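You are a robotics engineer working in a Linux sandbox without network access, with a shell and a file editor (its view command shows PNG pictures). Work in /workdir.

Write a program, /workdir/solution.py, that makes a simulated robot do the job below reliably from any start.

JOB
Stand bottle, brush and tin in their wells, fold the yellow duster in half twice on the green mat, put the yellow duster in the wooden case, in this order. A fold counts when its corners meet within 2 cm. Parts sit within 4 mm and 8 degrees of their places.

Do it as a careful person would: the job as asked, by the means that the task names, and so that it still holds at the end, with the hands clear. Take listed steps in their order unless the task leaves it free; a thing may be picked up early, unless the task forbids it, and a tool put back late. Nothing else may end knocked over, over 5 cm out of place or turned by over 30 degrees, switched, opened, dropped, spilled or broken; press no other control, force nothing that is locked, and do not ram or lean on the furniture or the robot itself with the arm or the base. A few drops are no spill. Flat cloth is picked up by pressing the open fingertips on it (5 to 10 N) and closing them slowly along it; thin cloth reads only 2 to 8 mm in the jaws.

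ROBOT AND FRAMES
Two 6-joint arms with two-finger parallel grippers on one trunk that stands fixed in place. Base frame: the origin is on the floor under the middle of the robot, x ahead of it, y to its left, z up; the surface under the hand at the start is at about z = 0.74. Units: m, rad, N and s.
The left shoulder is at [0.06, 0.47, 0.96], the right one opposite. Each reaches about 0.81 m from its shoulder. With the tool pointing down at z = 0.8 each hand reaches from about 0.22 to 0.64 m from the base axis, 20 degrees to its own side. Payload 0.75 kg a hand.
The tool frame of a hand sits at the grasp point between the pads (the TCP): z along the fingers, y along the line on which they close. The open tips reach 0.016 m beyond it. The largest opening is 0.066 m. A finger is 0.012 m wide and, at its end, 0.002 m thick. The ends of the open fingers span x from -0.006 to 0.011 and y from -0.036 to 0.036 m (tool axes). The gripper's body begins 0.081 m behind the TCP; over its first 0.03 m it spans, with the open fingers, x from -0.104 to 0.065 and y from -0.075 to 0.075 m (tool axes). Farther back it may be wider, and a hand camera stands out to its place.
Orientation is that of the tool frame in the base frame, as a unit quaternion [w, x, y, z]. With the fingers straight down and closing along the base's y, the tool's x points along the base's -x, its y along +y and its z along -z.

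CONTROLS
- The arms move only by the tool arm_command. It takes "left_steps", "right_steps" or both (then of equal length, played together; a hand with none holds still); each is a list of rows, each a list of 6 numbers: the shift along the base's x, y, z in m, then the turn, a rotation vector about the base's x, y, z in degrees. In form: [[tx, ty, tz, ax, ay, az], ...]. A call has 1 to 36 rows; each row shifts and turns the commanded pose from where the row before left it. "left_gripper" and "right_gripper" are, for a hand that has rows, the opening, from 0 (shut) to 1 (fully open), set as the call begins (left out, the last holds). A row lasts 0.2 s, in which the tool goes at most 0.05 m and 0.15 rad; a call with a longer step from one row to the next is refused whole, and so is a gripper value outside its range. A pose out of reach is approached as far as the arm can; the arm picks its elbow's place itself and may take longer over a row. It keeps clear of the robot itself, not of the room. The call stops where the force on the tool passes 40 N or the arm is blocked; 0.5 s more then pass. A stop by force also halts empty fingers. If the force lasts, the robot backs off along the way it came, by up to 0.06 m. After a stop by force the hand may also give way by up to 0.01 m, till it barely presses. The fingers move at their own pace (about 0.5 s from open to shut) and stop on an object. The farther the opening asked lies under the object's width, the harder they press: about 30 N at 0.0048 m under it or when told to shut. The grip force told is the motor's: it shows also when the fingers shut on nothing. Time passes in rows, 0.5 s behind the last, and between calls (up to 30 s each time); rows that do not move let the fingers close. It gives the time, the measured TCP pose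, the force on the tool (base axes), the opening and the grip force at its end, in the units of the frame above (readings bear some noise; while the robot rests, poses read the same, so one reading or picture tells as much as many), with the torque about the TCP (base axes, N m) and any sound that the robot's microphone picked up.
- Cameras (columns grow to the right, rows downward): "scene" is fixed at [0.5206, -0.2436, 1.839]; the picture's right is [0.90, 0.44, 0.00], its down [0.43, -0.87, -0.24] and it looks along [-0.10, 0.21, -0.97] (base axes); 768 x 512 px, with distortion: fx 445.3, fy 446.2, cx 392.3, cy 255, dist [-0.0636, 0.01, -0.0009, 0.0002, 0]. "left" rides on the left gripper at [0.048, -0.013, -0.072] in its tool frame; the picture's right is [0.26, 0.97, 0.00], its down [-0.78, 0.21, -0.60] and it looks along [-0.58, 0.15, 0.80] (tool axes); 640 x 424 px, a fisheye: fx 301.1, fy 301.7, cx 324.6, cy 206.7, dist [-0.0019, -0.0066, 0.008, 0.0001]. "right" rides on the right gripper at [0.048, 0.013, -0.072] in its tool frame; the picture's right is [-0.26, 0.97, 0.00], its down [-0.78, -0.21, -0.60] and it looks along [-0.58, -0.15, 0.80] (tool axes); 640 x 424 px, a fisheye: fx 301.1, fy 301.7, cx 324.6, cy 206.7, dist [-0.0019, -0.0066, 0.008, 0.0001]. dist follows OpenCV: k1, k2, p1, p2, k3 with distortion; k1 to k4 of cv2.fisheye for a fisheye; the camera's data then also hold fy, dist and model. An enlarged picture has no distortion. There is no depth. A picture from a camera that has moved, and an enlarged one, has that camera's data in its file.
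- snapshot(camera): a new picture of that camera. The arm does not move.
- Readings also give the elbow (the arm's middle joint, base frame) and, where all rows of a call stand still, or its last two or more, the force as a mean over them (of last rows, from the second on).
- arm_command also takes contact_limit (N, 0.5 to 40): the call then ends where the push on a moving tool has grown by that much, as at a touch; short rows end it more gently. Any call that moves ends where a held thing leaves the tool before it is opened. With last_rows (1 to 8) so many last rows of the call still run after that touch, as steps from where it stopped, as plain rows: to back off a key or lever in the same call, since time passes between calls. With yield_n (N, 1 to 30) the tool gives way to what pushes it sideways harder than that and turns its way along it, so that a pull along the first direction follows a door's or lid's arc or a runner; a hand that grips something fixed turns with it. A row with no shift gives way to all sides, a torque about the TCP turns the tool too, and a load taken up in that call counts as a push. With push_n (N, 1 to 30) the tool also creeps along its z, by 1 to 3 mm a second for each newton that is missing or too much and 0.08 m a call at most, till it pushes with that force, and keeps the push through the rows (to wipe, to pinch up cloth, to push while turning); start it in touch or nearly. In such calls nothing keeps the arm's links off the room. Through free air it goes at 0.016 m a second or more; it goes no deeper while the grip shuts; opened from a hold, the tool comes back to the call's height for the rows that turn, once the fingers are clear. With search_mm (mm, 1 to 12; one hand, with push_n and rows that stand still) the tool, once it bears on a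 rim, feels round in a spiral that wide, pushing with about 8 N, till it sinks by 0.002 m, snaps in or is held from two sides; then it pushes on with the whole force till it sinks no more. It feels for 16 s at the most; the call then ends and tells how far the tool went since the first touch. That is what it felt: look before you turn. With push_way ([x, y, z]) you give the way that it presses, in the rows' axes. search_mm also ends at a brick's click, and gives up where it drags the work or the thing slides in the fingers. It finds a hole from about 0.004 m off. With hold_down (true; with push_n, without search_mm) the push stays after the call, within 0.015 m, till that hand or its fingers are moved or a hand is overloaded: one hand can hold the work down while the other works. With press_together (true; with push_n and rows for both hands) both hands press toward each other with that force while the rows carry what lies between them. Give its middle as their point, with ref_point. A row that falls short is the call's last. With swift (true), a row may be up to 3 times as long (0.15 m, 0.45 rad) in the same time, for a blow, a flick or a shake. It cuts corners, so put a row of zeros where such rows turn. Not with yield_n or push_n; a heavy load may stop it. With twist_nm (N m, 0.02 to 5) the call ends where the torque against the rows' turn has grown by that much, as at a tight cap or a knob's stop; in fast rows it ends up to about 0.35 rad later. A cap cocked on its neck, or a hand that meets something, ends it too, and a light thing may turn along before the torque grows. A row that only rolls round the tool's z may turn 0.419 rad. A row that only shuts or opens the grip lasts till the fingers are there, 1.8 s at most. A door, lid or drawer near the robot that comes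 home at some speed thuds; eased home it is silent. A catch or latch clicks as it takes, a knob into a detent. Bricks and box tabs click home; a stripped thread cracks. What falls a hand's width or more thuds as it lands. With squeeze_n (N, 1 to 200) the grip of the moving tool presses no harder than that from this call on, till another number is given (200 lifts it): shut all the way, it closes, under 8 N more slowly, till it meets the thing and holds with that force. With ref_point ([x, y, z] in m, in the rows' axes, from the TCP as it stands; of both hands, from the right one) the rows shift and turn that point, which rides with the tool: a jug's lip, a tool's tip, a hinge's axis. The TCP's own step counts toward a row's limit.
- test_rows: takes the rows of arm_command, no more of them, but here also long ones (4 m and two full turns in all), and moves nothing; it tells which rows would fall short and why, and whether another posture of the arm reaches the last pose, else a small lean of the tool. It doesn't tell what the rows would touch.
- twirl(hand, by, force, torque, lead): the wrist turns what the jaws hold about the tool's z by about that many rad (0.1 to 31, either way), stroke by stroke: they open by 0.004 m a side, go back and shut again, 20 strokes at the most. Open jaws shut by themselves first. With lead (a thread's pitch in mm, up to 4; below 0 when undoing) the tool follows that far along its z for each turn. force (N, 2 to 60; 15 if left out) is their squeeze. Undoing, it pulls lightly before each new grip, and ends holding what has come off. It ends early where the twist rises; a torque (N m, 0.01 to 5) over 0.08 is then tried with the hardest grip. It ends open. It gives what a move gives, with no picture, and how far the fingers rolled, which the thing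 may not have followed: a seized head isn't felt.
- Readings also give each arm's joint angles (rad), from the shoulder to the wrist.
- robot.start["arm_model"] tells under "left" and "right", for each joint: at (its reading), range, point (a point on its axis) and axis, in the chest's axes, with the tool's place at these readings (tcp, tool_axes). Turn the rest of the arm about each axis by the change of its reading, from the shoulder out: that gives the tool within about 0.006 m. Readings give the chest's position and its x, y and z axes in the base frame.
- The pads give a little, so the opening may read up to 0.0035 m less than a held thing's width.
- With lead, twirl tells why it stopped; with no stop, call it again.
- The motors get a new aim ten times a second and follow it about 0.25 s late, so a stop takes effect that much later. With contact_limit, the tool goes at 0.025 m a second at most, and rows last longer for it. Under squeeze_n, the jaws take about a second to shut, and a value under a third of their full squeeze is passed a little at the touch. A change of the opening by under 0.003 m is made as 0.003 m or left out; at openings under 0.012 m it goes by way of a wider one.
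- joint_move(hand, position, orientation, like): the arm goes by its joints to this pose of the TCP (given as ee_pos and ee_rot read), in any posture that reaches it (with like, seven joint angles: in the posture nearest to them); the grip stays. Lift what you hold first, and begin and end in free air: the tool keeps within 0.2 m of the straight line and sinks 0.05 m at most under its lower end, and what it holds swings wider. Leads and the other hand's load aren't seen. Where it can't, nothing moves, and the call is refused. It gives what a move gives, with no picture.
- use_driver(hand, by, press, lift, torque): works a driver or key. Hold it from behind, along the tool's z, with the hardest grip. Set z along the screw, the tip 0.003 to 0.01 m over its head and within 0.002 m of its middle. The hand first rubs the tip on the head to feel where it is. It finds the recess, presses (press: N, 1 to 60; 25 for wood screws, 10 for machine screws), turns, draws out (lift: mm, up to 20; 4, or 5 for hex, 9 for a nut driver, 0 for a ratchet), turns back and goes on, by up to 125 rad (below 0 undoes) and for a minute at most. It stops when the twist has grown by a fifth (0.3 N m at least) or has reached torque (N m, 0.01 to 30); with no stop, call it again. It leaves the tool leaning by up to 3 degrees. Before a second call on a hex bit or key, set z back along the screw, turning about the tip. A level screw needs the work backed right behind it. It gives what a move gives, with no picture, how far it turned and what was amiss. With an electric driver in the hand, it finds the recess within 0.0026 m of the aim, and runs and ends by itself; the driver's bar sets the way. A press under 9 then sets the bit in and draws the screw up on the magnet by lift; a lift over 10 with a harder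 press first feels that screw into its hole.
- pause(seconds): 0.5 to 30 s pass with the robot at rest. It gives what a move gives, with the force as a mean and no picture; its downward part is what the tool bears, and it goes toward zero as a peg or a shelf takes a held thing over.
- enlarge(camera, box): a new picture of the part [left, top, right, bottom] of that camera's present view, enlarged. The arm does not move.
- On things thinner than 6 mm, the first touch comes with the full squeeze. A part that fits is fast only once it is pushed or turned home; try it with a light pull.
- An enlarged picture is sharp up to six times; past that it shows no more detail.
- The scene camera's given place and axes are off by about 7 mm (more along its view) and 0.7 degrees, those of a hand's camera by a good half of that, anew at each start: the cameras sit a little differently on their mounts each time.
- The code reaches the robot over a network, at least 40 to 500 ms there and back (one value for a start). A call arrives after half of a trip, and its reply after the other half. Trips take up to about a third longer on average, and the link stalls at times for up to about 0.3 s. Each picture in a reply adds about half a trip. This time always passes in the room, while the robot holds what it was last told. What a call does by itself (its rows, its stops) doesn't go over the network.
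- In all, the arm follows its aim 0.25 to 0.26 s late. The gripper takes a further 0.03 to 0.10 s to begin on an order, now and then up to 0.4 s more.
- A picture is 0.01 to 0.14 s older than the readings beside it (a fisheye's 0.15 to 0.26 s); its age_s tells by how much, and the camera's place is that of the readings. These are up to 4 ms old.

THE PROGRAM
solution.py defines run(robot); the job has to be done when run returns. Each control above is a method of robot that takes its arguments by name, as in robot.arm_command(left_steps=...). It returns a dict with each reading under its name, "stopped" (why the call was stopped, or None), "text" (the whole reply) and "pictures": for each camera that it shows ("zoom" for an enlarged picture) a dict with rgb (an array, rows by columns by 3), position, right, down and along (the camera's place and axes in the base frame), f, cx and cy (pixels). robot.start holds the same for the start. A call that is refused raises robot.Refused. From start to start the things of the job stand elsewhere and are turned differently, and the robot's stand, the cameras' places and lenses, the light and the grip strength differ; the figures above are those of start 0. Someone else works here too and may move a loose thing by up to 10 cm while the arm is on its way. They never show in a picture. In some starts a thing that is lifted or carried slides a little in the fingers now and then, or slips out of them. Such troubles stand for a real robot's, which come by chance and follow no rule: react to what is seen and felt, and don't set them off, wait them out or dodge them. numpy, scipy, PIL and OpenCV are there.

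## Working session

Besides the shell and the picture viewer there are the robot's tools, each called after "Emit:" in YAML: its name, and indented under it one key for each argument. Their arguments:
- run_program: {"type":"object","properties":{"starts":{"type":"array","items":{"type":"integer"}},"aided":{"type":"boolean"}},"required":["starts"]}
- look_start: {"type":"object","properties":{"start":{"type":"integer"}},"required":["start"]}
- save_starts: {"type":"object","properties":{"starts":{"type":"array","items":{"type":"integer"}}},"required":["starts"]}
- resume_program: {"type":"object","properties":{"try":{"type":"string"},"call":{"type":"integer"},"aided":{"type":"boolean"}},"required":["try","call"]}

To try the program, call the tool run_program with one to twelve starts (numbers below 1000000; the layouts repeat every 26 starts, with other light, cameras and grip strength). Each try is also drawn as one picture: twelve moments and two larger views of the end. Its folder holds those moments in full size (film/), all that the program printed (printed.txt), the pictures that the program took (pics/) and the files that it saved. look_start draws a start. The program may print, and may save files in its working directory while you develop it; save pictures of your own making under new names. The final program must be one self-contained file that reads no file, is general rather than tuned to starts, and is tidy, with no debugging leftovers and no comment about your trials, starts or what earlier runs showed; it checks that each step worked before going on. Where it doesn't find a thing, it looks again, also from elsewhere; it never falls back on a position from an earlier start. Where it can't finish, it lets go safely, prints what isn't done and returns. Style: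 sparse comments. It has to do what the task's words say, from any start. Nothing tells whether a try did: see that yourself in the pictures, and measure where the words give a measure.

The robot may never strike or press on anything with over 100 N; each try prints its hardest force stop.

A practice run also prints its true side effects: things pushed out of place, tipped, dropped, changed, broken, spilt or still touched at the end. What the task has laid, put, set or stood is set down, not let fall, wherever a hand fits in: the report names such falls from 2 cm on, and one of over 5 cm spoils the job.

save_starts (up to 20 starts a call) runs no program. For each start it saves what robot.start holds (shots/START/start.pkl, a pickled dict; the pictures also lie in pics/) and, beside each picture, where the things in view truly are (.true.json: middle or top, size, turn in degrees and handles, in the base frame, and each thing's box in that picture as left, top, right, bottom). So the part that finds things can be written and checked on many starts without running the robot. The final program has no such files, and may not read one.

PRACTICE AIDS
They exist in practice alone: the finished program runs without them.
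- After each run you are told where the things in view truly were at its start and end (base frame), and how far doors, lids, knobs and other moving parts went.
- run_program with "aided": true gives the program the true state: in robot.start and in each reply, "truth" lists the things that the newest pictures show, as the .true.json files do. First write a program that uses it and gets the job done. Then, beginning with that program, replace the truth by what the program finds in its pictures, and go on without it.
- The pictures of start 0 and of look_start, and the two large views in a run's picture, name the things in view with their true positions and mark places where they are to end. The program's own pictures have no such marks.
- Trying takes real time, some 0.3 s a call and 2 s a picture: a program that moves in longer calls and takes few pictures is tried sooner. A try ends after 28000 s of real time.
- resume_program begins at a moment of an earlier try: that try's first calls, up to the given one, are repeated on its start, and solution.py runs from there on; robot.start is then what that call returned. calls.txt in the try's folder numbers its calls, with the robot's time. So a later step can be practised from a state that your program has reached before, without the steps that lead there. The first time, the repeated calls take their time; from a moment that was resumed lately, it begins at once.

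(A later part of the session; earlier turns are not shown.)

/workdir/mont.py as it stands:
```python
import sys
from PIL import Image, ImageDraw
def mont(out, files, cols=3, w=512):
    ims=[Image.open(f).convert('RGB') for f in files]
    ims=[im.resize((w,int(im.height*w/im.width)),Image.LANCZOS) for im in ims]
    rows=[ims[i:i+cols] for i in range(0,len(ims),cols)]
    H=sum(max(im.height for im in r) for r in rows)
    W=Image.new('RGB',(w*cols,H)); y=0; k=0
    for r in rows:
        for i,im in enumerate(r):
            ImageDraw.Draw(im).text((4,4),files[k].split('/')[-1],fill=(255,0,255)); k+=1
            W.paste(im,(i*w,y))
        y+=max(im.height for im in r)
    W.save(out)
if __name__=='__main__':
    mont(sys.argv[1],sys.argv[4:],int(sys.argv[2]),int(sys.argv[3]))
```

Emit:
run_program:
  starts: [2]
  aided: true

```text
start 2: the program ran to its end; ended at 65 s after 48 calls; force stops 0; side effects: none; picture: runs/015_start2/film.png
truly, at the start (base frame, m): fluid bottle middle [0.62, 0.411, 0.782], turned -1.0 degrees; record brush middle [0.516, 0.405, 0.759], turned -2.0 degrees; putty tin middle [0.314, 0.382, 0.757], turned -145.0 degrees; yellow duster middle [0.555, -0.097, 0.74], its own corners [[0.384, 0.004, 0.741], [0.474, -0.271, 0.741], [0.717, -0.196, 0.741], [0.627, 0.078, 0.743]], 100% lying open; green mat top [0.435, 0.07, 0.74], turned 90.0 degrees; wooden case top [0.496, 0.21, 0.745], turned -90.0 degrees
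truly, at the end (base frame, m): fluid bottle middle [0.62, 0.411, 0.782], turned -1.0 degrees; record brush middle [0.516, 0.405, 0.759], turned -2.0 degrees; putty tin middle [0.314, 0.382, 0.757], turned -145.0 degrees; yellow duster middle [0.555, -0.097, 0.74], its own corners [[0.384, 0.004, 0.741], [0.474, -0.271, 0.741], [0.717, -0.196, 0.741], [0.627, 0.078, 0.743]], 100% lying open; green mat top [0.435, 0.07, 0.74], turned 90.0 degrees; wooden case top [0.496, 0.21, 0.745], turned -90.0 degrees; wooden case middle [0.525, 0.21, 0.755], turned -90.0 degrees; scrap tray middle [0.49, -0.4, 0.752], turned -90.0 degrees; switch spacer middle [0.475, -0.568, 0.807], turned -90.0 degrees; switch spacer middle [0.475, -0.568, 0.783], turned -90.0 degrees; green wafer middle [0.475, -0.6, 0.795], turned -90.0 degrees; selector base middle [0.475, -0.6, 0.8], turned -90.0 degrees
```

```bash
cd /workdir && cat runs/015_start2/log.txt; python3 mont.py v/a.png 3 600 $(ls runs/015_start2/pics/*.png | tail -3)
```

```text
-90 30 90 30 0.26 0.26 every row is in reach
['stopped', 'text', 'every row is in reach', 'truth', 'pictures']
-90 45 90 45 0.35 0.35 every row is in reach
-90 50 45 0 0.42 0.56 every row is in reach
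-90 50 0 0 0.42 0.56 left hand would fall short: row 32 (row 32: the arm would meet the other arm; short by 0.004 m and 0.0 rad; another posture of the arm reaches the last pose)
-45 35 45 35 -0.25 -0.25 every row is in reach
-70 35 110 35 -0.0 0.53 every row is in reach
-60 30 120 30 -0.08 0.61 every row is in reach
-90 50 135 0 0.42 0.57 every row is in reach
-90 50 -45 0 0.42 0.57 every row is in reach
-110 45 45 0 0.6 0.56 every row is in reach
-120 40 45 10 0.57 0.37 every row is in reach
```

View /workdir/v/a.png

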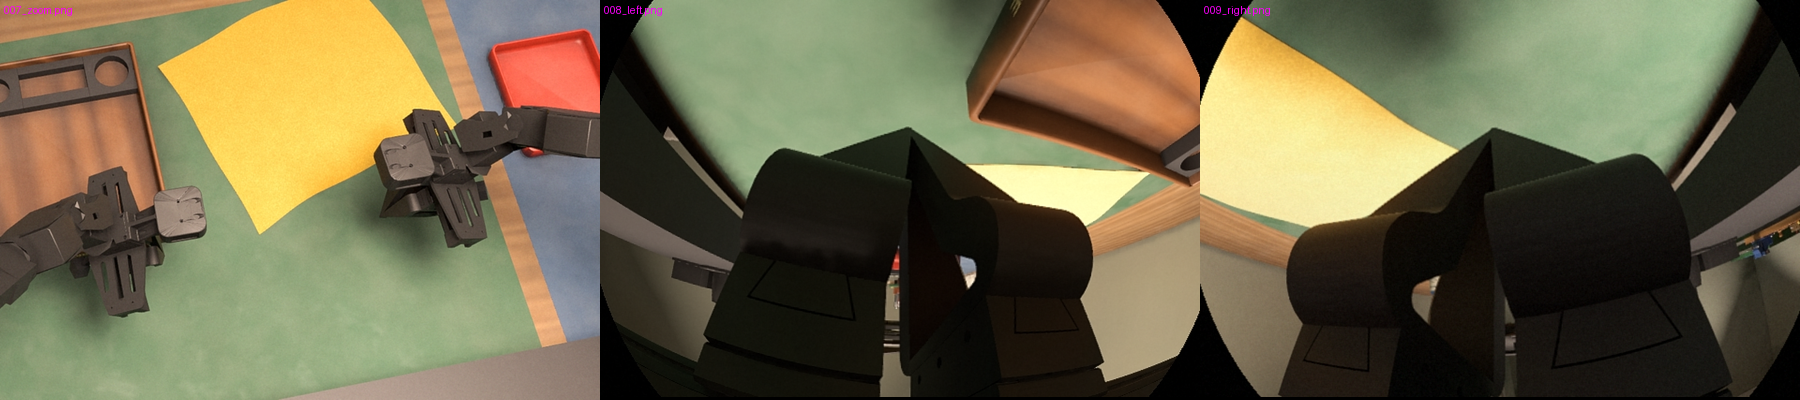

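```bash
cd /workdir && ls && wc -l src/*.py dev.py cl.py && cat src/a_geom.py src/b_arm.py
```

```text
__pycache__
base.py
cl.py
dev.py
e1.py
e2.py
e3.py
e4.py
e5.py
e6.py
e7.py
e8.py
kin.py
lib0.py
mk.sh
mont.py
pics
runs
shots
solution.py
src
start0
t1.py
t10.py
t11.py
t12.py
t13.py
t14.py
t15.py
t2.py
t3.py
t4.py
t5.py
t6.py
t7.py
t8.py
t9.py
v
  174 src/a_geom.py
  172 src/b_arm.py
  215 src/c_fit.py
  155 src/d_survey.py
   28 dev.py
   60 cl.py
  804 total
import cv2
import numpy as np
from scipy.optimize import least_squares
from scipy.spatial.transform import Rotation

TABLE = 0.74
UP = np.array([0.0, 0.0, 1.0])
SHOULDER = {"left": np.array([0.06, 0.47, 0.96]), "right": np.array([0.06, -0.47, 0.96])}
UPPER_ARM, ELBOW_KINK = np.hypot(0.3, 0.06), np.arctan2(0.06, 0.3)
FOREARM, HAND = 0.3, 0.1997


class Trouble(Exception):
    """A step that could not be done."""


# ---------------------------------------------------------------- geometry

def unit(v):
    return v / (np.linalg.norm(v, axis=-1, keepdims=True) + 1e-12)


def norm(v):
    return np.linalg.norm(v, axis=-1)


def rot(v):
    return cv2.Rodrigues(np.asarray(v, float))[0]


def rotvec(R):
    return Rotation.from_matrix(R).as_rotvec()


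def rot_y(a):
    c, s = np.cos(a), np.sin(a)
    return np.array([[c, 0, s], [0, 1, 0], [-s, 0, c]])


def rot_z(a):
    c, s = np.cos(a), np.sin(a)
    return np.array([[c, -s, 0], [s, c, 0], [0, 0, 1]])


def wrap(a, period=2 * np.pi):
    return (a + period / 2) % period - period / 2


def heading(v):
    return np.arctan2(v[1], v[0])


def flat(a):
    return np.array([np.cos(a), np.sin(a), 0.0])


def at_height(p, z):
    return np.array([p[0], p[1], z])


class Pose:
    def __init__(self, p=(0, 0, 0), R=np.eye(3)):
        self.p, self.R = np.array(p, float), np.array(R, float)

    def __matmul__(self, other):
        if isinstance(other, Pose):
            return Pose(self.p + self.R @ other.p, self.R @ other.R)
        return np.asarray(other, float) @ self.R.T + self.p

    def __add__(self, shift):
        return Pose(self.p + shift, self.R)

    def __sub__(self, shift):
        return Pose(self.p - shift, self.R)

    def inv(self):
        return Pose(-self.R.T @ self.p, self.R.T)

    def nudged(self, x):
        return Pose(self.p + x[:3], rot(x[3:6]) @ self.R)

    def gap(self, other):
        return np.r_[other.p - self.p, rotvec(other.R @ self.R.T)]

    def toward(self, other, t):
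        return self.nudged(self.gap(other) * t)

    @property
    def yaw(self):
        return heading(self.R[:, 0])

    @property
    def lean(self):
        return np.arccos(np.clip(self.R[2, 2], -1, 1))


def tool_axes(yaw, tilt=0.0):
    """Fingers closing level and across the heading yaw, leaning toward it by tilt."""
    return rot_z(yaw) @ rot_y(-tilt) @ np.diag([-1.0, 1.0, -1.0])


def forward(side, q):
    R = rot_z(q[0])
    p = SHOULDER[side] + R @ rot_y(q[1]) @ [0.06, 0, 0.3]
    R = R @ rot_y(q[1] + q[2])
    p = p + R[:, 2] * FOREARM
    R = R @ rot_z(q[3]) @ rot_y(q[4]) @ rot_z(q[5])
    return Pose(p + R[:, 2] * HAND, R)


def inverse(side, pose):
    """Joint angles for a pose; out of reach, those of the stretched arm."""
    w = pose.p - pose.R[:, 2] * HAND - SHOULDER[side]
    waist, r = heading(w), np.hypot(w[0], w[1])
    bend = np.arccos(np.clip((w @ w - UPPER_ARM ** 2 - FOREARM ** 2) / (2 * UPPER_ARM * FOREARM), -1, 1))
    lift = np.arctan2(r, w[2]) - np.arctan2(FOREARM * np.sin(bend), UPPER_ARM + FOREARM * np.cos(bend))
    M = (rot_z(waist) @ rot_y(lift + bend)).T @ pose.R
    return np.array([waist, lift - ELBOW_KINK, bend + ELBOW_KINK, np.arctan2(M[1, 2], M[0, 2]),
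                     np.arccos(np.clip(M[2, 2], -1, 1)), np.arctan2(M[2, 1], -M[2, 0])])


class Picture:
    def __init__(self, data):
        self.rgb = np.asarray(data["rgb"])
        u, _, v = np.linalg.svd(np.array([data["right"], data["down"], data["along"]], float).T)
        self.told = self.pose = Pose(data["position"], u @ v)
        self.focal = np.array([data["f"], data.get("fy", data["f"])], float)
        self.middle = np.array([data["cx"], data["cy"]], float)
        self.model = data.get("model")
        self.dist = np.array(data.get("dist", np.zeros(5)), float)
        self.size = np.array(self.rgb.shape[1::-1])

    def project(self, points, pose=None):
        pose = pose or self.pose
        c = (np.asarray(points, float) - pose.p) @ pose.R
        xy, z = c[..., :2], c[..., 2:]
        if self.model == "fisheye":
            r = norm(xy)[..., None] + 1e-12
            t = np.arctan2(r, z)
            xy = xy / r * t * (1 + np.polyval(np.r_[self.dist[3::-1], 0], t * t))
        else:
            xy = xy / np.maximum(z, 1e-3)
            if self.dist.any():
                k1, k2, p1, p2, k3 = self.dist
                r2 = (xy ** 2).sum(-1, keepdims=True)
                skew = 2 * xy * (xy @ [p2, p1])[..., None] + r2 * [p2, p1]
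                xy = xy * (1 + np.polyval([k3, k2, k1, 0], np.minimum(r2, 1.5))) + skew
        return xy * self.focal + self.middle

    def rays(self, pixels):
        pixels = np.asarray(pixels, float)
        q = ((pixels - self.middle) / self.focal).reshape(-1, 1, 2)
        if self.model == "fisheye":
            q = cv2.fisheye.undistortPoints(q, np.eye(3), self.dist[:4])
        elif self.dist.any():
            q = cv2.undistortPoints(q, np.eye(3), self.dist)
        d = np.c_[q.reshape(-1, 2), np.ones(len(q))] @ self.pose.R.T
        return unit(d).reshape(pixels.shape[:-1] + (3,))

    def on_plane(self, pixels, z):
        d = self.rays(pixels)
        return self.pose.p + d * (z - self.pose.p[2]) / np.minimum(d[..., 2:], -1e-3)

    def holds(self, pixels, margin=0):
        inside = ((pixels >= margin) & (pixels <= self.size - 1 - margin)).all(-1)
        if self.model == "fisheye":
            inside &= norm(pixels - self.middle) < 315 - margin
        return inside

    def box(self, points, margin=0):
        uv = self.project(points)
        low = np.clip(uv.min(0) - margin, 0, self.size - 24)
        high = np.clip(uv.max(0) + margin, low + 24, self.size)
        return [int(v) for v in np.r_[low, high]]


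# ---------------------------------------------------------------- arms

JOINT_PLAY = np.array([0.5, 0.5, 1.0, 2.0, 2.0, 3.0]) / 1e3
FULL_OPEN = 0.066


def friction_leads(q):
    """How far the command has to lead joints that turn back, and joints that turn ahead."""
    wrist = UPPER_ARM * np.sin(q[1] + ELBOW_KINK) + FOREARM * np.sin(q[1] + q[2])
    hand = HAND * (np.sin(q[1] + q[2]) * np.cos(q[4]) + np.cos(q[1] + q[2]) * np.sin(q[4]) * np.cos(q[3]))
    return np.array([[-2.0, -3 - 74 * wrist - 23 * hand, -14.0, -3.0, -3.5, -3.5],
                     [1.5, 9 - 26 * wrist - 25 * hand, -1.0, 3.0, 3.5, 3.0]]) / 1e3


def slack(q):
    """How far a posture is from the stretched arm, the straight wrist and the joints' ends (rad)."""
    return min(q[2] - 0.5, 2.9 - q[2], q[4] - 0.3, 2.1 - q[4], 2.9 - abs(q[3]), 2.9 - abs(q[5]), 1.15 - q[1])


class Arm:
    """One arm. Poses and joint angles are the true ones: the readings corrected by the surveyed offsets."""

    def __init__(self, rig, side):
        self.rig, self.side = rig, side
        self.sign = 1 if side == "left" else -1
        self.offsets, self.mount_error = np.zeros(6), np.zeros(6)
        self.mount = self.read.inv() @ Picture(rig.state["pictures"][side]).told
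        self.way, self.learned = np.zeros(6), np.zeros((2, 6))
        self.command, self.q = self.read, self.joints

    def reading(self, name):
        return self.rig.state[f"{self.side}_{name}"]

    @property
    def read(self):
        w, x, y, z = self.reading("ee_rot")
        return Pose(self.reading("ee_pos"), Rotation.from_quat([x, y, z, w]).as_matrix())

    @property
    def joints(self):
        return inverse(self.side, self.read) + self.offsets

    @property
    def pose(self):
        return forward(self.side, self.joints)

    @property
    def aim(self):
        return forward(self.side, self.q)

    @property
    def width(self):
        return self.reading("grip_width")

    @property
    def camera(self):
        return self.mount.nudged(self.mount_error)

    def rebase(self, learn=True):
        """Take up the path from where the arm has got to; a free arm also shows its friction."""
        self.q = self.joints
        lead = inverse(self.side, self.command) + self.offsets - self.q
        back, ahead = friction_leads(self.q) + self.learned
        way = 2 * (lead - back) / np.maximum(ahead - back, 1e-3) - 1
        if learn:
            way = np.where(np.abs(self.way) == 1, self.way * 2, way)
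            self.learned += [(way < -1) * (lead - back), (way > 1) * (lead - ahead)]
            overlap = np.maximum(np.diff(friction_leads(self.q) + self.learned, axis=0)[0] * -1 + 1e-3, 0)
            self.learned += [-overlap * (way > 1), overlap * (way < -1)]
        self.way = np.clip(way, -1, 1)

    def resync(self):
        self.command = self.read
        self.learned[:] = 0
        self.rebase(learn=False)

    def commands(self, path):
        out = []
        for q in path:
            self.way = np.clip(self.way + (q - self.q) / JOINT_PLAY, -1, 1)
            self.q = q
            back, ahead = friction_leads(q) + self.learned
            out.append(forward(self.side, q - self.offsets + back + (ahead - back) * (self.way + 1) / 2))
        return out

    def line(self, poses, step=0.04):
        """Joint path along straight lines through the poses."""
        path, last = [], self.aim
        for pose in poses:
            gap = last.gap(pose)
            n = int(max(norm(gap[:3]) / step, norm(gap[3:]) / min(0.12, 6 * step))) + 1
            path += [inverse(self.side, last.nudged(gap * (i + 1) / n)) for i in range(n)]
            last = pose
        return path

    def swing(self, pose, step=0.04):
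        """Joint path straight through joint space."""
        goal = inverse(self.side, pose)
        fine = [forward(self.side, q) for q in np.linspace(self.q, goal, 9)]
        gaps = np.array([a.gap(b) for a, b in zip(fine, fine[1:])])
        n = int(8 * max(norm(gaps[:, :3]).max() / step, norm(gaps[:, 3:]).max() / min(0.13, 4 * step))) + 1
        return list(np.linspace(self.q, goal, n + 1)[1:])

    def follow(self, poses, step=0.04, free=True, **options):
        if free:
            self.rebase()
        return self.rig.play({self: self.line(poses, step)}, **options)

    def settle(self, pose, within=0.001, tries=4):
        for _ in range(tries):
            gap = self.pose.gap(pose)
            if norm(gap[:3]) < within and norm(gap[3:]) < 0.012:
                break
            self.follow([pose], 0.01)

    def grip(self, width, rows=1, **options):
        return self.rig.play({self: [self.q] * rows}, grips={self: width}, **options)

    def look(self, points=None):
        """A picture from this hand, enlarged on the points if there are any."""
        pic = Picture(self.rig.robot.snapshot(camera=self.side)["pictures"][self.side])
        pic.q = inverse(self.side, pic.told @ self.mount.inv())
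        pic.tool = forward(self.side, pic.q + self.offsets)
        pic.pose = pic.tool @ self.camera
        return pic


class Rig:
    def __init__(self, robot):
        self.robot, self.state = robot, robot.start
        self.left, self.right = self.arms = Arm(self, "left"), Arm(self, "right")
        self.overview = Picture(robot.start["pictures"]["scene"])

    def play(self, paths, grips=None, rest=0, **options):
        """Run joint paths side by side; returns why they were stopped, or None."""
        n = max(len(path) for path in paths.values()) + rest
        poses = {arm: arm.commands(path + path[-1:] * (n - len(path))) for arm, path in paths.items()}
        rows = {arm: [] for arm in paths}
        for i in range(n):
            gaps = {arm: arm.command.gap(poses[arm][i]) for arm in paths}
            parts = int(max(max(norm(g[:3]) / 0.049, norm(g[3:]) / 0.147) for g in gaps.values())) + 1
            for arm, g in gaps.items():
                rows[arm] += [[round(float(v) / parts, 7) for v in np.r_[g[:3], np.degrees(g[3:])]]] * parts
                arm.command = poses[arm][i]
        options.update({arm.side + "_gripper": float(np.clip(w / FULL_OPEN, 0, 1)) for arm, w in (grips or {}).items()})
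        for i in range(0, len(next(iter(rows.values()))), 36):
            self.state = self.robot.arm_command(**{a.side + "_steps": r[i:i + 36] for a, r in rows.items()}, **options)
            if self.state["stopped"]:
                for arm in paths:
                    arm.resync()
                return self.state["stopped"]
        return None

    def travel(self, goals, step=0.04, **options):
        for arm in goals:
            arm.rebase()
        return self.play({arm: arm.swing(pose, step) for arm, pose in goals.items()}, **options)

    def park(self, *arms, **options):
        return self.travel({a: Pose([0.24, a.sign * 0.66, 1.0], tool_axes(a.sign * 0.3)) for a in arms or self.arms},
                           **options)

    def look(self, points=None):
        """A picture from the scene camera, enlarged on the points if there are any."""
        if points is None:
            pic = Picture(self.robot.snapshot(camera="scene")["pictures"]["scene"])
        else:
            pic = Picture(self.robot.enlarge(camera="scene", box=self.overview.box(points, 3))["pictures"]["zoom"])
        pic.pose = self.overview.pose
        return pic
```

```bash
cd /workdir && cat src/c_fit.py src/d_survey.py
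```

```text
# ---------------------------------------------------------------- fitting shapes to pictures

def tones(rgb):
    """Log red/green, log green/blue and log brightness."""
    v = np.log(np.asarray(rgb, np.float32) + 6)
    return np.stack([v[..., 0] - v[..., 1], v[..., 1] - v[..., 2], v.mean(-1)], -1)


def sample(image, pixels):
    uv = np.asarray(pixels, np.float32)
    grid = uv.reshape(len(uv), -1, 2)
    out = cv2.remap(image, grid[..., 0], grid[..., 1], cv2.INTER_LINEAR, borderMode=cv2.BORDER_REPLICATE)
    return out.reshape(uv.shape[:-1] + image.shape[2:])


class Edges:
    """Points on a shape's edges, with their direction, a way into the shape and the tone step to expect."""

    def __init__(self):
        self.parts = []

    def add(self, points, along, inward, step, keep=True):
        rows = np.hstack([np.broadcast_to(v, points.shape) for v in (points, along, inward, step)])
        self.parts.append(rows[np.broadcast_to(keep, len(rows))])

    def table(self):
        return np.vstack(self.parts).reshape(-1, 4, 3).transpose(1, 0, 2)


class Fit:
    def __init__(self, pose, info, share, count, error):
        self.pose, self.info, self.share, self.count, self.error = pose, info, share, count, error


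def seen_edges(pic, shape, pose, hidden):
    points, along, inward, step = shape(pose.inv() @ pic.pose.p).table()
    uv = pic.project(pose @ points)
    t = unit(pic.project(pose @ (points + 1e-4 * along)) - uv)
    n = t[:, ::-1] * [-1, 1]
    n *= np.sign(((pic.project(pose @ (points + 1e-4 * inward)) - uv) * n).sum(1))[:, None]
    keep = pic.holds(uv, 4) & ((pose @ points - pic.pose.p) @ pic.pose.R[:, 2] > 0.01)
    if hidden is not None:
        keep &= sample(hidden, uv) == 0
    return points[keep], uv[keep], n[keep], step[keep]


def pixel_slopes(pic, pose, points, uv, spread):
    return np.stack([pic.project(pose.nudged(s * 1e-3) @ points) - uv for s in spread.T], -1) * 1e3


def search_shape(pic, shape, pose, spread, hidden):
    """Cross-entropy search, coarse to fine, for the pose whose edges show the expected contrast."""
    rng = np.random.default_rng(0)
    k = spread.shape[1]
    mean, cov = np.zeros(k), np.eye(k)
    for _ in range(7):
        at = pose.nudged(spread @ mean)
        points, uv, n, step = seen_edges(pic, shape, at, hidden)
        if len(points) < 12:
            break
        few = slice(None, None, len(points) // 160 + 1)
        points, uv, n, step = points[few], uv[few], n[few], step[few]
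        slopes = pixel_slopes(pic, at, points, uv, spread)
        tries = rng.multivariate_normal(np.zeros(k), cov, 900)
        moves = np.einsum("ijk,mk->mij", slopes, tries)
        scale = np.clip(0.5 * np.sqrt(((moves * n).sum(-1) ** 2).mean()), 1.5, 12)
        image = tones(cv2.GaussianBlur(pic.rgb, (0, 0), scale / 2))
        contrast = sample(image, uv + moves + scale * n) - sample(image, uv + moves - scale * n)
        score = np.clip((contrast * step).sum(-1), -0.3, 1).mean(1) - 0.002 * ((tries + mean) ** 2).sum(1)
        best = tries[np.argsort(-score)[:40]]
        mean, cov = mean + best.mean(0), 0.8 * np.cov(best.T).reshape(k, k) + 0.12 * cov
    return mean


def match_edges(image, uv, n, step, reach):
    """Offset along each normal of the nearest edge with the expected tone step; NaN where there is none."""
    s = np.arange(-reach - 2, reach + 2.25, 0.5)
    line = uv[:, None] + s[:, None] * n[:, None]
    side = n[:, None, ::-1] * [-1, 1]
    rgb = sum(sample(image, line + d * side) for d in (-1.5, -0.5, 0.5, 1.5)) / 4
    tone = (tones(rgb) * step[:, None]).sum(-1)
    contrast = tone[:, 8:] - tone[:, :-8]
    slope = norm(rgb[:, 6:-2] - rgb[:, 2:-6])
    s = s[4:-4]
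    peak = (slope[:, 1:-1] >= slope[:, :-2]) & (slope[:, 1:-1] > slope[:, 2:]) & (contrast[:, 1:-1] > 0.35)
    worth = np.minimum(contrast, 1.5) * np.sqrt(slope) * np.exp(-0.7 * (s / reach) ** 2)
    i, rows = np.where(peak, worth[:, 1:-1], -1).argmax(1) + 1, np.arange(len(uv))
    a, b, c = slope[rows, i - 1], slope[rows, i], slope[rows, i + 1]
    return np.where(peak.any(1), s[i] + 0.25 * (c - a) / np.maximum(2 * b - a - c, 1e-6), np.nan)


def fit_shape(pic, shape, pose, spread, hidden=None, search=True):
    """Fit a shape to a picture. The columns of spread are the likely shifts and turns of its pose."""
    spread = np.diag(spread) if np.ndim(spread) == 1 else spread
    spread = spread[:, norm(spread.T) > 0]
    u = search_shape(pic, shape, pose, spread, hidden) if search else np.zeros(spread.shape[1])
    image = cv2.GaussianBlur(pic.rgb.astype(np.float32), (0, 0), 0.7)
    for reach in (6, 4, 3, 2.5):
        at = pose.nudged(spread @ u)
        points, uv, n, step = seen_edges(pic, shape, at, hidden)
        offset = match_edges(image, uv, n, step, reach) if len(points) else np.zeros(0)
        found = np.isfinite(offset)
        if found.sum() < 8:
            return Fit(pose, np.zeros((6, 6)), 0.0, 0, np.inf)
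        full = np.einsum("ijk,ij->ik", pixel_slopes(pic, at, points, uv, np.eye(6) * 0.01), n)[found] * 100
        slopes, offset, du = full @ spread, offset[found], np.zeros(len(u))
        for width in np.array([1, 0.6, 0.4, 0.3]) * reach:
            weight = 0.25 / (1 + ((offset - slopes @ du) / width) ** 2) ** 2
            normal = slopes.T @ (slopes * weight[:, None]) + np.eye(len(u))
            du = np.linalg.solve(normal, slopes.T @ (weight * offset) - u)
        u = u + du
    left = np.abs(offset - slopes @ du)
    good = left < 1.5
    return Fit(pose.nudged(spread @ u), full.T @ (full * weight[:, None]), good.sum() / len(points),
               int(good.sum()), np.sqrt(np.mean(np.minimum(left, 1.5) ** 2)))


def sway(pic, pose, shift, turn):
    """The spread of a shape's seeming pose that comes from an uncertain camera."""
    spread = np.diag([shift] * 3 + [turn] * 3)
    spread[:3, 3:] = turn * np.cross(np.eye(3), pose.p - pic.pose.p).T
    return spread


# ---------------------------------------------------------------- shapes of the case and the parts

CASE_HALF, CASE_HIGH, WALL, FLOOR = np.array([0.13, 0.105]), 0.028, 0.006, 0.005
INSERT_X, INSERT_TOP = 0.0672, 0.019
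WELL_X = 0.097
WELL_Y = {"bottle": 0.0735, "brush": 0.0019, "tin": -0.0716}
PLAY = 0.0013
BOTTLE_R, TIN_R = 0.016, 0.02
BRUSH_HALF = np.array([0.04, 0.015])

WOOD_ON_MAT = np.array([3.0, 0, 0])
FOAM_ON_WOOD = np.array([-3.0, -2.5, -0.4])
LIGHTER = np.array([0, 0, 4.0])


def ring(radius, z, n=40):
    a = np.arange(n) * 2 * np.pi / n
    out = np.c_[np.cos(a), np.sin(a), 0 * a]
    return out * radius + UP * z, np.cross(UP, out), out


def rectangle(half, z, gap=0.004, trim=0.003):
    rows = []
    for k in range(4):
        out, along = flat(k * np.pi / 2), flat((k + 1) * np.pi / 2)
        length = half[1 - k % 2] - trim
        for s in np.linspace(-length, length, int(2 * length / gap) + 1):
            rows.append([out * half[k % 2] + along * s + UP * z, along, out])
    return np.array(rows).transpose(1, 0, 2)


def grazing(eye, points, along, out, radius):
    """The outline of a rounded edge whose axis runs through the points."""
    n = unit(np.cross(along, points - eye))
    n *= np.sign((n * out).sum(1))[:, None]
    return points + radius * n, n


RIM = rectangle(CASE_HALF - WALL / 2, CASE_HIGH - WALL / 2, 0.006, 0.008)
FOOT = rectangle(CASE_HALF - WALL / 2, WALL / 2, 0.006, 0.008)
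INSERT_HALF = np.array([(CASE_HALF[0] - WALL - INSERT_X) / 2, CASE_HALF[1] - WALL])
INSERT = rectangle(INSERT_HALF, INSERT_TOP, 0.003)
WELL_RIMS = {"bottle": ring(BOTTLE_R + PLAY, INSERT_TOP), "tin": ring(TIN_R + PLAY, INSERT_TOP, 48),
             "brush": rectangle(BRUSH_HALF[::-1] + PLAY, INSERT_TOP, 0.003)}


def facing(eye, points, out):
    return (unit(eye - points) * out).sum(1)


def case_shape(eye, filled=()):
    edges = Edges()
    points, along, out = RIM
    outline, n = grazing(eye, points, along, out, WALL / 2)
    edges.add(outline, along, -n, WOOD_ON_MAT, facing(eye, outline, out) < -0.02)
    points, along, out = FOOT
    edges.add(grazing(eye, points, along, -UP, WALL / 2)[0], along, UP, WOOD_ON_MAT, facing(eye, points, out) > 0.1)

    def at_level(points, z):
        return points + (eye - points) * ((z - points[:, 2]) / (eye[2] - points[:, 2]))[:, None]

    def over_rim(points):
        return (np.abs(at_level(points, CASE_HIGH - 0.001)[:, :2]) < CASE_HALF - WALL + 1e-4).all(1)

    points, along, out = INSERT
    points = points + [INSERT_X + INSERT_HALF[0], 0, 0]
    front = (out[:, 0] < -0.5) & (facing(eye, points, out) > 0)
    edges.add(points, along, -out, FOAM_ON_WOOD, ~front & over_rim(points))
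    edges.add(points, along, -out, LIGHTER, front & (facing(eye, points, out) > 0.2) & over_rim(points))
    points = points - UP * (INSERT_TOP - FLOOR)
    edges.add(points, along, UP, FOAM_ON_WOOD, front & over_rim(points))

    for name, (points, along, out) in WELL_RIMS.items():
        if name in filled:
            continue
        middle = np.array([WELL_X, WELL_Y[name], 0])

        def within(p):
            if name == "brush":
                return (np.abs(p - middle)[:, :2] < BRUSH_HALF[::-1] + PLAY).all(1)
            return norm((p - middle)[:, :2]) < norm(points[0, :2])

        top = points + middle
        low = top - UP * (INSERT_TOP - FLOOR)
        on_floor = within(at_level(top, FLOOR))
        edges.add(top, along, out, FOAM_ON_WOOD, on_floor & over_rim(top))
        edges.add(top, along, out, LIGHTER, ~on_floor & (np.abs(facing(eye, top, out)) > 0.2) & over_rim(top))
        edges.add(low, along, out, FOAM_ON_WOOD, within(at_level(low, INSERT_TOP)) & over_rim(low))
    return edges


# ---------------------------------------------------------------- finding the case, and surveying the robot on it

def corners_of(middle, half):
    signs = np.array([[a, b, c] for a in (-1, 1) for b in (-1, 1) for c in (-1, 1)])
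    return np.asarray(middle, float) + signs * half


class TopView:
    """A picture redrawn on a level plane; rows run along x, columns along y."""

    def __init__(self, pic, low, high, z, cell):
        self.low, self.z, self.cell = np.array(low[:2], float), z, cell
        x, y = np.meshgrid(np.arange(low[0], high[0], cell), np.arange(low[1], high[1], cell), indexing="ij")
        self.points = np.stack([x, y, 0 * x + z], -1)
        self.pixels = pic.project(self.points)
        self.seen = pic.holds(self.pixels) & ((self.points - pic.pose.p) @ pic.pose.R[:, 2] > 0)
        self.rgb = sample(pic.rgb, self.pixels)

    def point(self, column, row):
        return np.r_[self.low + self.cell * np.array([row, column]), self.z]


def case_guesses(pic):
    view = TopView(pic, [0.1, -0.5], [0.9, 0.6], TABLE + INSERT_TOP, 0.004)
    red, warm, _ = tones(cv2.GaussianBlur(view.rgb, (0, 0), 0.7)).transpose(2, 0, 1)
    green = np.clip((0.1 - red) / 0.12, 0, 1)
    wood = np.clip((red + warm - 0.42) / 0.2, 0, 1) * np.clip((red - 0.15) / 0.1, 0, 1)
    foam = (1 - green) * np.clip((0.62 - red - warm) / 0.15, 0, 1)
    x, y = np.mgrid[-46:47, -46:47] * view.cell
    found = []
    for yaw in np.radians(np.arange(0, 360, 10)):
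        u, v = x * np.cos(yaw) + y * np.sin(yaw), y * np.cos(yaw) - x * np.sin(yaw)
        out = np.maximum(np.abs(u) - CASE_HALF[0], np.abs(v) - CASE_HALF[1])
        holes = (np.abs(u - WELL_X) < 0.019) & (np.abs(v) < 0.092)
        zones = [(green, (out > 0.005) & (out < 0.02)), (wood, (out < -0.008) & (u < INSERT_X - 0.006)),
                 (foam, (out < -WALL) & (u > INSERT_X) & ~holes)]
        score = sum(cv2.filter2D(m * view.seen, -1, (z / z.sum()).astype(np.float32), borderType=0) for m, z in zones)
        _, best, _, at = cv2.minMaxLoc(score)
        found.append((best, Pose(at_height(view.point(*at), TABLE), rot_z(yaw))))
    return [pose for _, pose in sorted(found, key=lambda f: -f[0])[:4]]


def level_spread(shift, turn):
    return np.array([shift, shift, 0, 0, 0, turn])


def finger_shape(eye):
    edges = Edges()
    lines = [([5.9, 28.1, 3], [-11.5, 32.9, -45], 22, [1, 0, 0]), ([14, 30.7, 3], [19.7, 42.7, -25], 22, [-1, 0, 0]),
             ([5.9, 28.1, 3], [14, 28.1, 3], 8, [0, 0, -1])]
    for mirror in ([1e-3, 1e-3, 1e-3], [1e-3, -1e-3, 1e-3]):
        for a, b, n, inward in lines:
            points = np.linspace(a, b, n + 2)[1:-1] * mirror
            edges.add(points, unit(points[1] - points[0]), inward, -0.6 * LIGHTER)
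    return edges


def finger_mask(pic, width, grow=0.002):
    """Where the fingers hide the view of their hand's camera."""
    mask = np.zeros(pic.rgb.shape[:2], np.uint8)
    blade = np.array([[-1.5, 0, 16], [8.5, 0, 16], [8.5, 2, 16], [-17, 0, -58], [-17, 25, -58], [19, 0, -40],
                      [19, 22, -40]]) / 1e3
    root = corners_of([0.009, 0.015, -0.053], [0.026, 0.012, 0.008])
    for mirror in ([1, 1, 1], [1, -1, 1]):
        for part in (blade, root):
            points = (part + [0, width / 2, 0]) * mirror
            points = (points[:, None] + corners_of([0, 0, 0], grow)).reshape(-1, 3)
            hull = cv2.convexHull(np.clip(pic.project(pic.tool @ points), -3e3, 3e3).astype(np.int32))
            cv2.fillConvexPoly(mask, hull, 255)
    return mask


class Survey:
    """Joint offsets, camera mounts and the case's place, adjusted together to all sights of the case."""

    SPREAD = np.r_[([0.015, 0.008, 0.008, 0.04, 0.02, 0.03] + [0.003] * 3 + [0.005] * 3) * 2,
                   [0.005] * 3, [0.008] * 3, 0.05, 0.05, 0.2]

    def __init__(self, rig, case):
        self.rig, self.first, self.case = rig, case, case
        self.sights, self.u = [], np.zeros(len(self.SPREAD))

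    def add(self, pic, fit, arm=None, fingers=False):
        axes = np.kron(np.eye(2), pic.pose.R)
        doubt = np.linalg.inv(axes.T @ fit.info @ axes + np.eye(6)) + np.diag([0.0005] * 3 + [0.001] * 3) ** 2
        weights = np.linalg.cholesky(np.linalg.inv(doubt)).T
        self.sights.append((arm, arm and pic.q, fingers, pic.pose.inv() @ fit.pose, weights))

    def unpack(self, u):
        x = u * self.SPREAD
        return ({arm: x[12 * i:12 * i + 12] for i, arm in enumerate(self.rig.arms)},
                self.rig.overview.told.nudged(x[24:30]), self.first.nudged(np.r_[x[30:32], 0, 0, 0, x[32]]))

    def misfit(self, u):
        errors, overview, case = self.unpack(u)
        out = [u]
        for arm, q, fingers, seen, weights in self.sights:
            camera = arm.mount.nudged(errors[arm][6:]) if arm else overview
            if arm and not fingers:
                camera = forward(arm.side, q + errors[arm][:6]) @ camera
            out.append(weights @ seen.gap(camera.inv() @ (Pose() if fingers else case)))
        return np.concatenate(out)

    def solve(self):
        self.u = least_squares(self.misfit, self.u, loss="soft_l1", f_scale=2.5, max_nfev=12).x
        errors, self.rig.overview.pose, self.case = self.unpack(self.u)
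        for arm, x in errors.items():
            arm.q = arm.q + x[:6] - arm.offsets
            arm.offsets, arm.mount_error = x[:6], x[6:]

    def views(self, arm, count=5):
        """Reachable poses, as unlike as can be, from which the hand sees the case."""
        rng = np.random.default_rng(0)
        options = []
        for _ in range(700):
            axes = tool_axes(rng.uniform(-1.7, 1.7), rng.uniform(-0.15, 0.5)) @ rot_z(rng.uniform(-0.3, 0.3))
            sight = axes @ arm.mount.R @ unit(np.array([0, -0.33, 1]))
            eye = self.case @ [0.02, 0, 0] + rng.uniform(-0.04, 0.04, 3) * [1, 1, 0]
            eye = eye + sight * rng.uniform(0.21, 0.3) / min(sight[2], -0.1)
            pose = Pose(eye - axes @ arm.mount.p, axes)
            q = inverse(arm.side, pose)
            if slack(q) > 0.1 and pose.p[2] > TABLE + 0.14 and pose.p[0] > 0.27 and sight[2] < -0.55:
                options.append(q)
        options, chosen = np.array(options), []
        while len(options) and len(chosen) < count:
            others = np.array(chosen or [options.mean(0)])
            chosen.append(options[norm(options[:, None] - others).min(1).argmax()])
        return [forward(arm.side, q) for q in sorted(chosen, key=lambda q: q[5])]

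    def run(self):
        pic = self.rig.look(self.case @ corners_of([0, 0, 0.015], [0.15, 0.12, 0.015]))
        fit = fit_shape(pic, case_shape, self.case, sway(pic, self.case, 0.005, 0.008))
        if fit.share > 0.4:
            self.add(pic, fit)
        for arm in self.rig.arms[::-1]:
            for pose in self.views(arm):
                self.rig.travel({arm: pose}, rest=1)
                pic = arm.look()
                fit = fit_shape(pic, case_shape, self.case, sway(pic, self.case, 0.008, 0.045), finger_mask(pic, arm.width))
                if fit.share > 0.55 and fit.count > 150:
                    self.add(pic, fit, arm)
                fit = fit_shape(pic, finger_shape, pic.tool, sway(pic, pic.tool, 0.003, 0.004))
                if fit.share > 0.8:
                    self.add(pic, fit, arm, fingers=True)
            self.solve()
            self.rig.park(arm)


def find_case(rig):
    pic = rig.look()
    fits = [fit_shape(pic, case_shape, pose, level_spread(0.008, 0.08)) for pose in case_guesses(pic)]
    best = max(fits, key=lambda fit: fit.share)
    return best.pose if best.share > 0.4 else None
```

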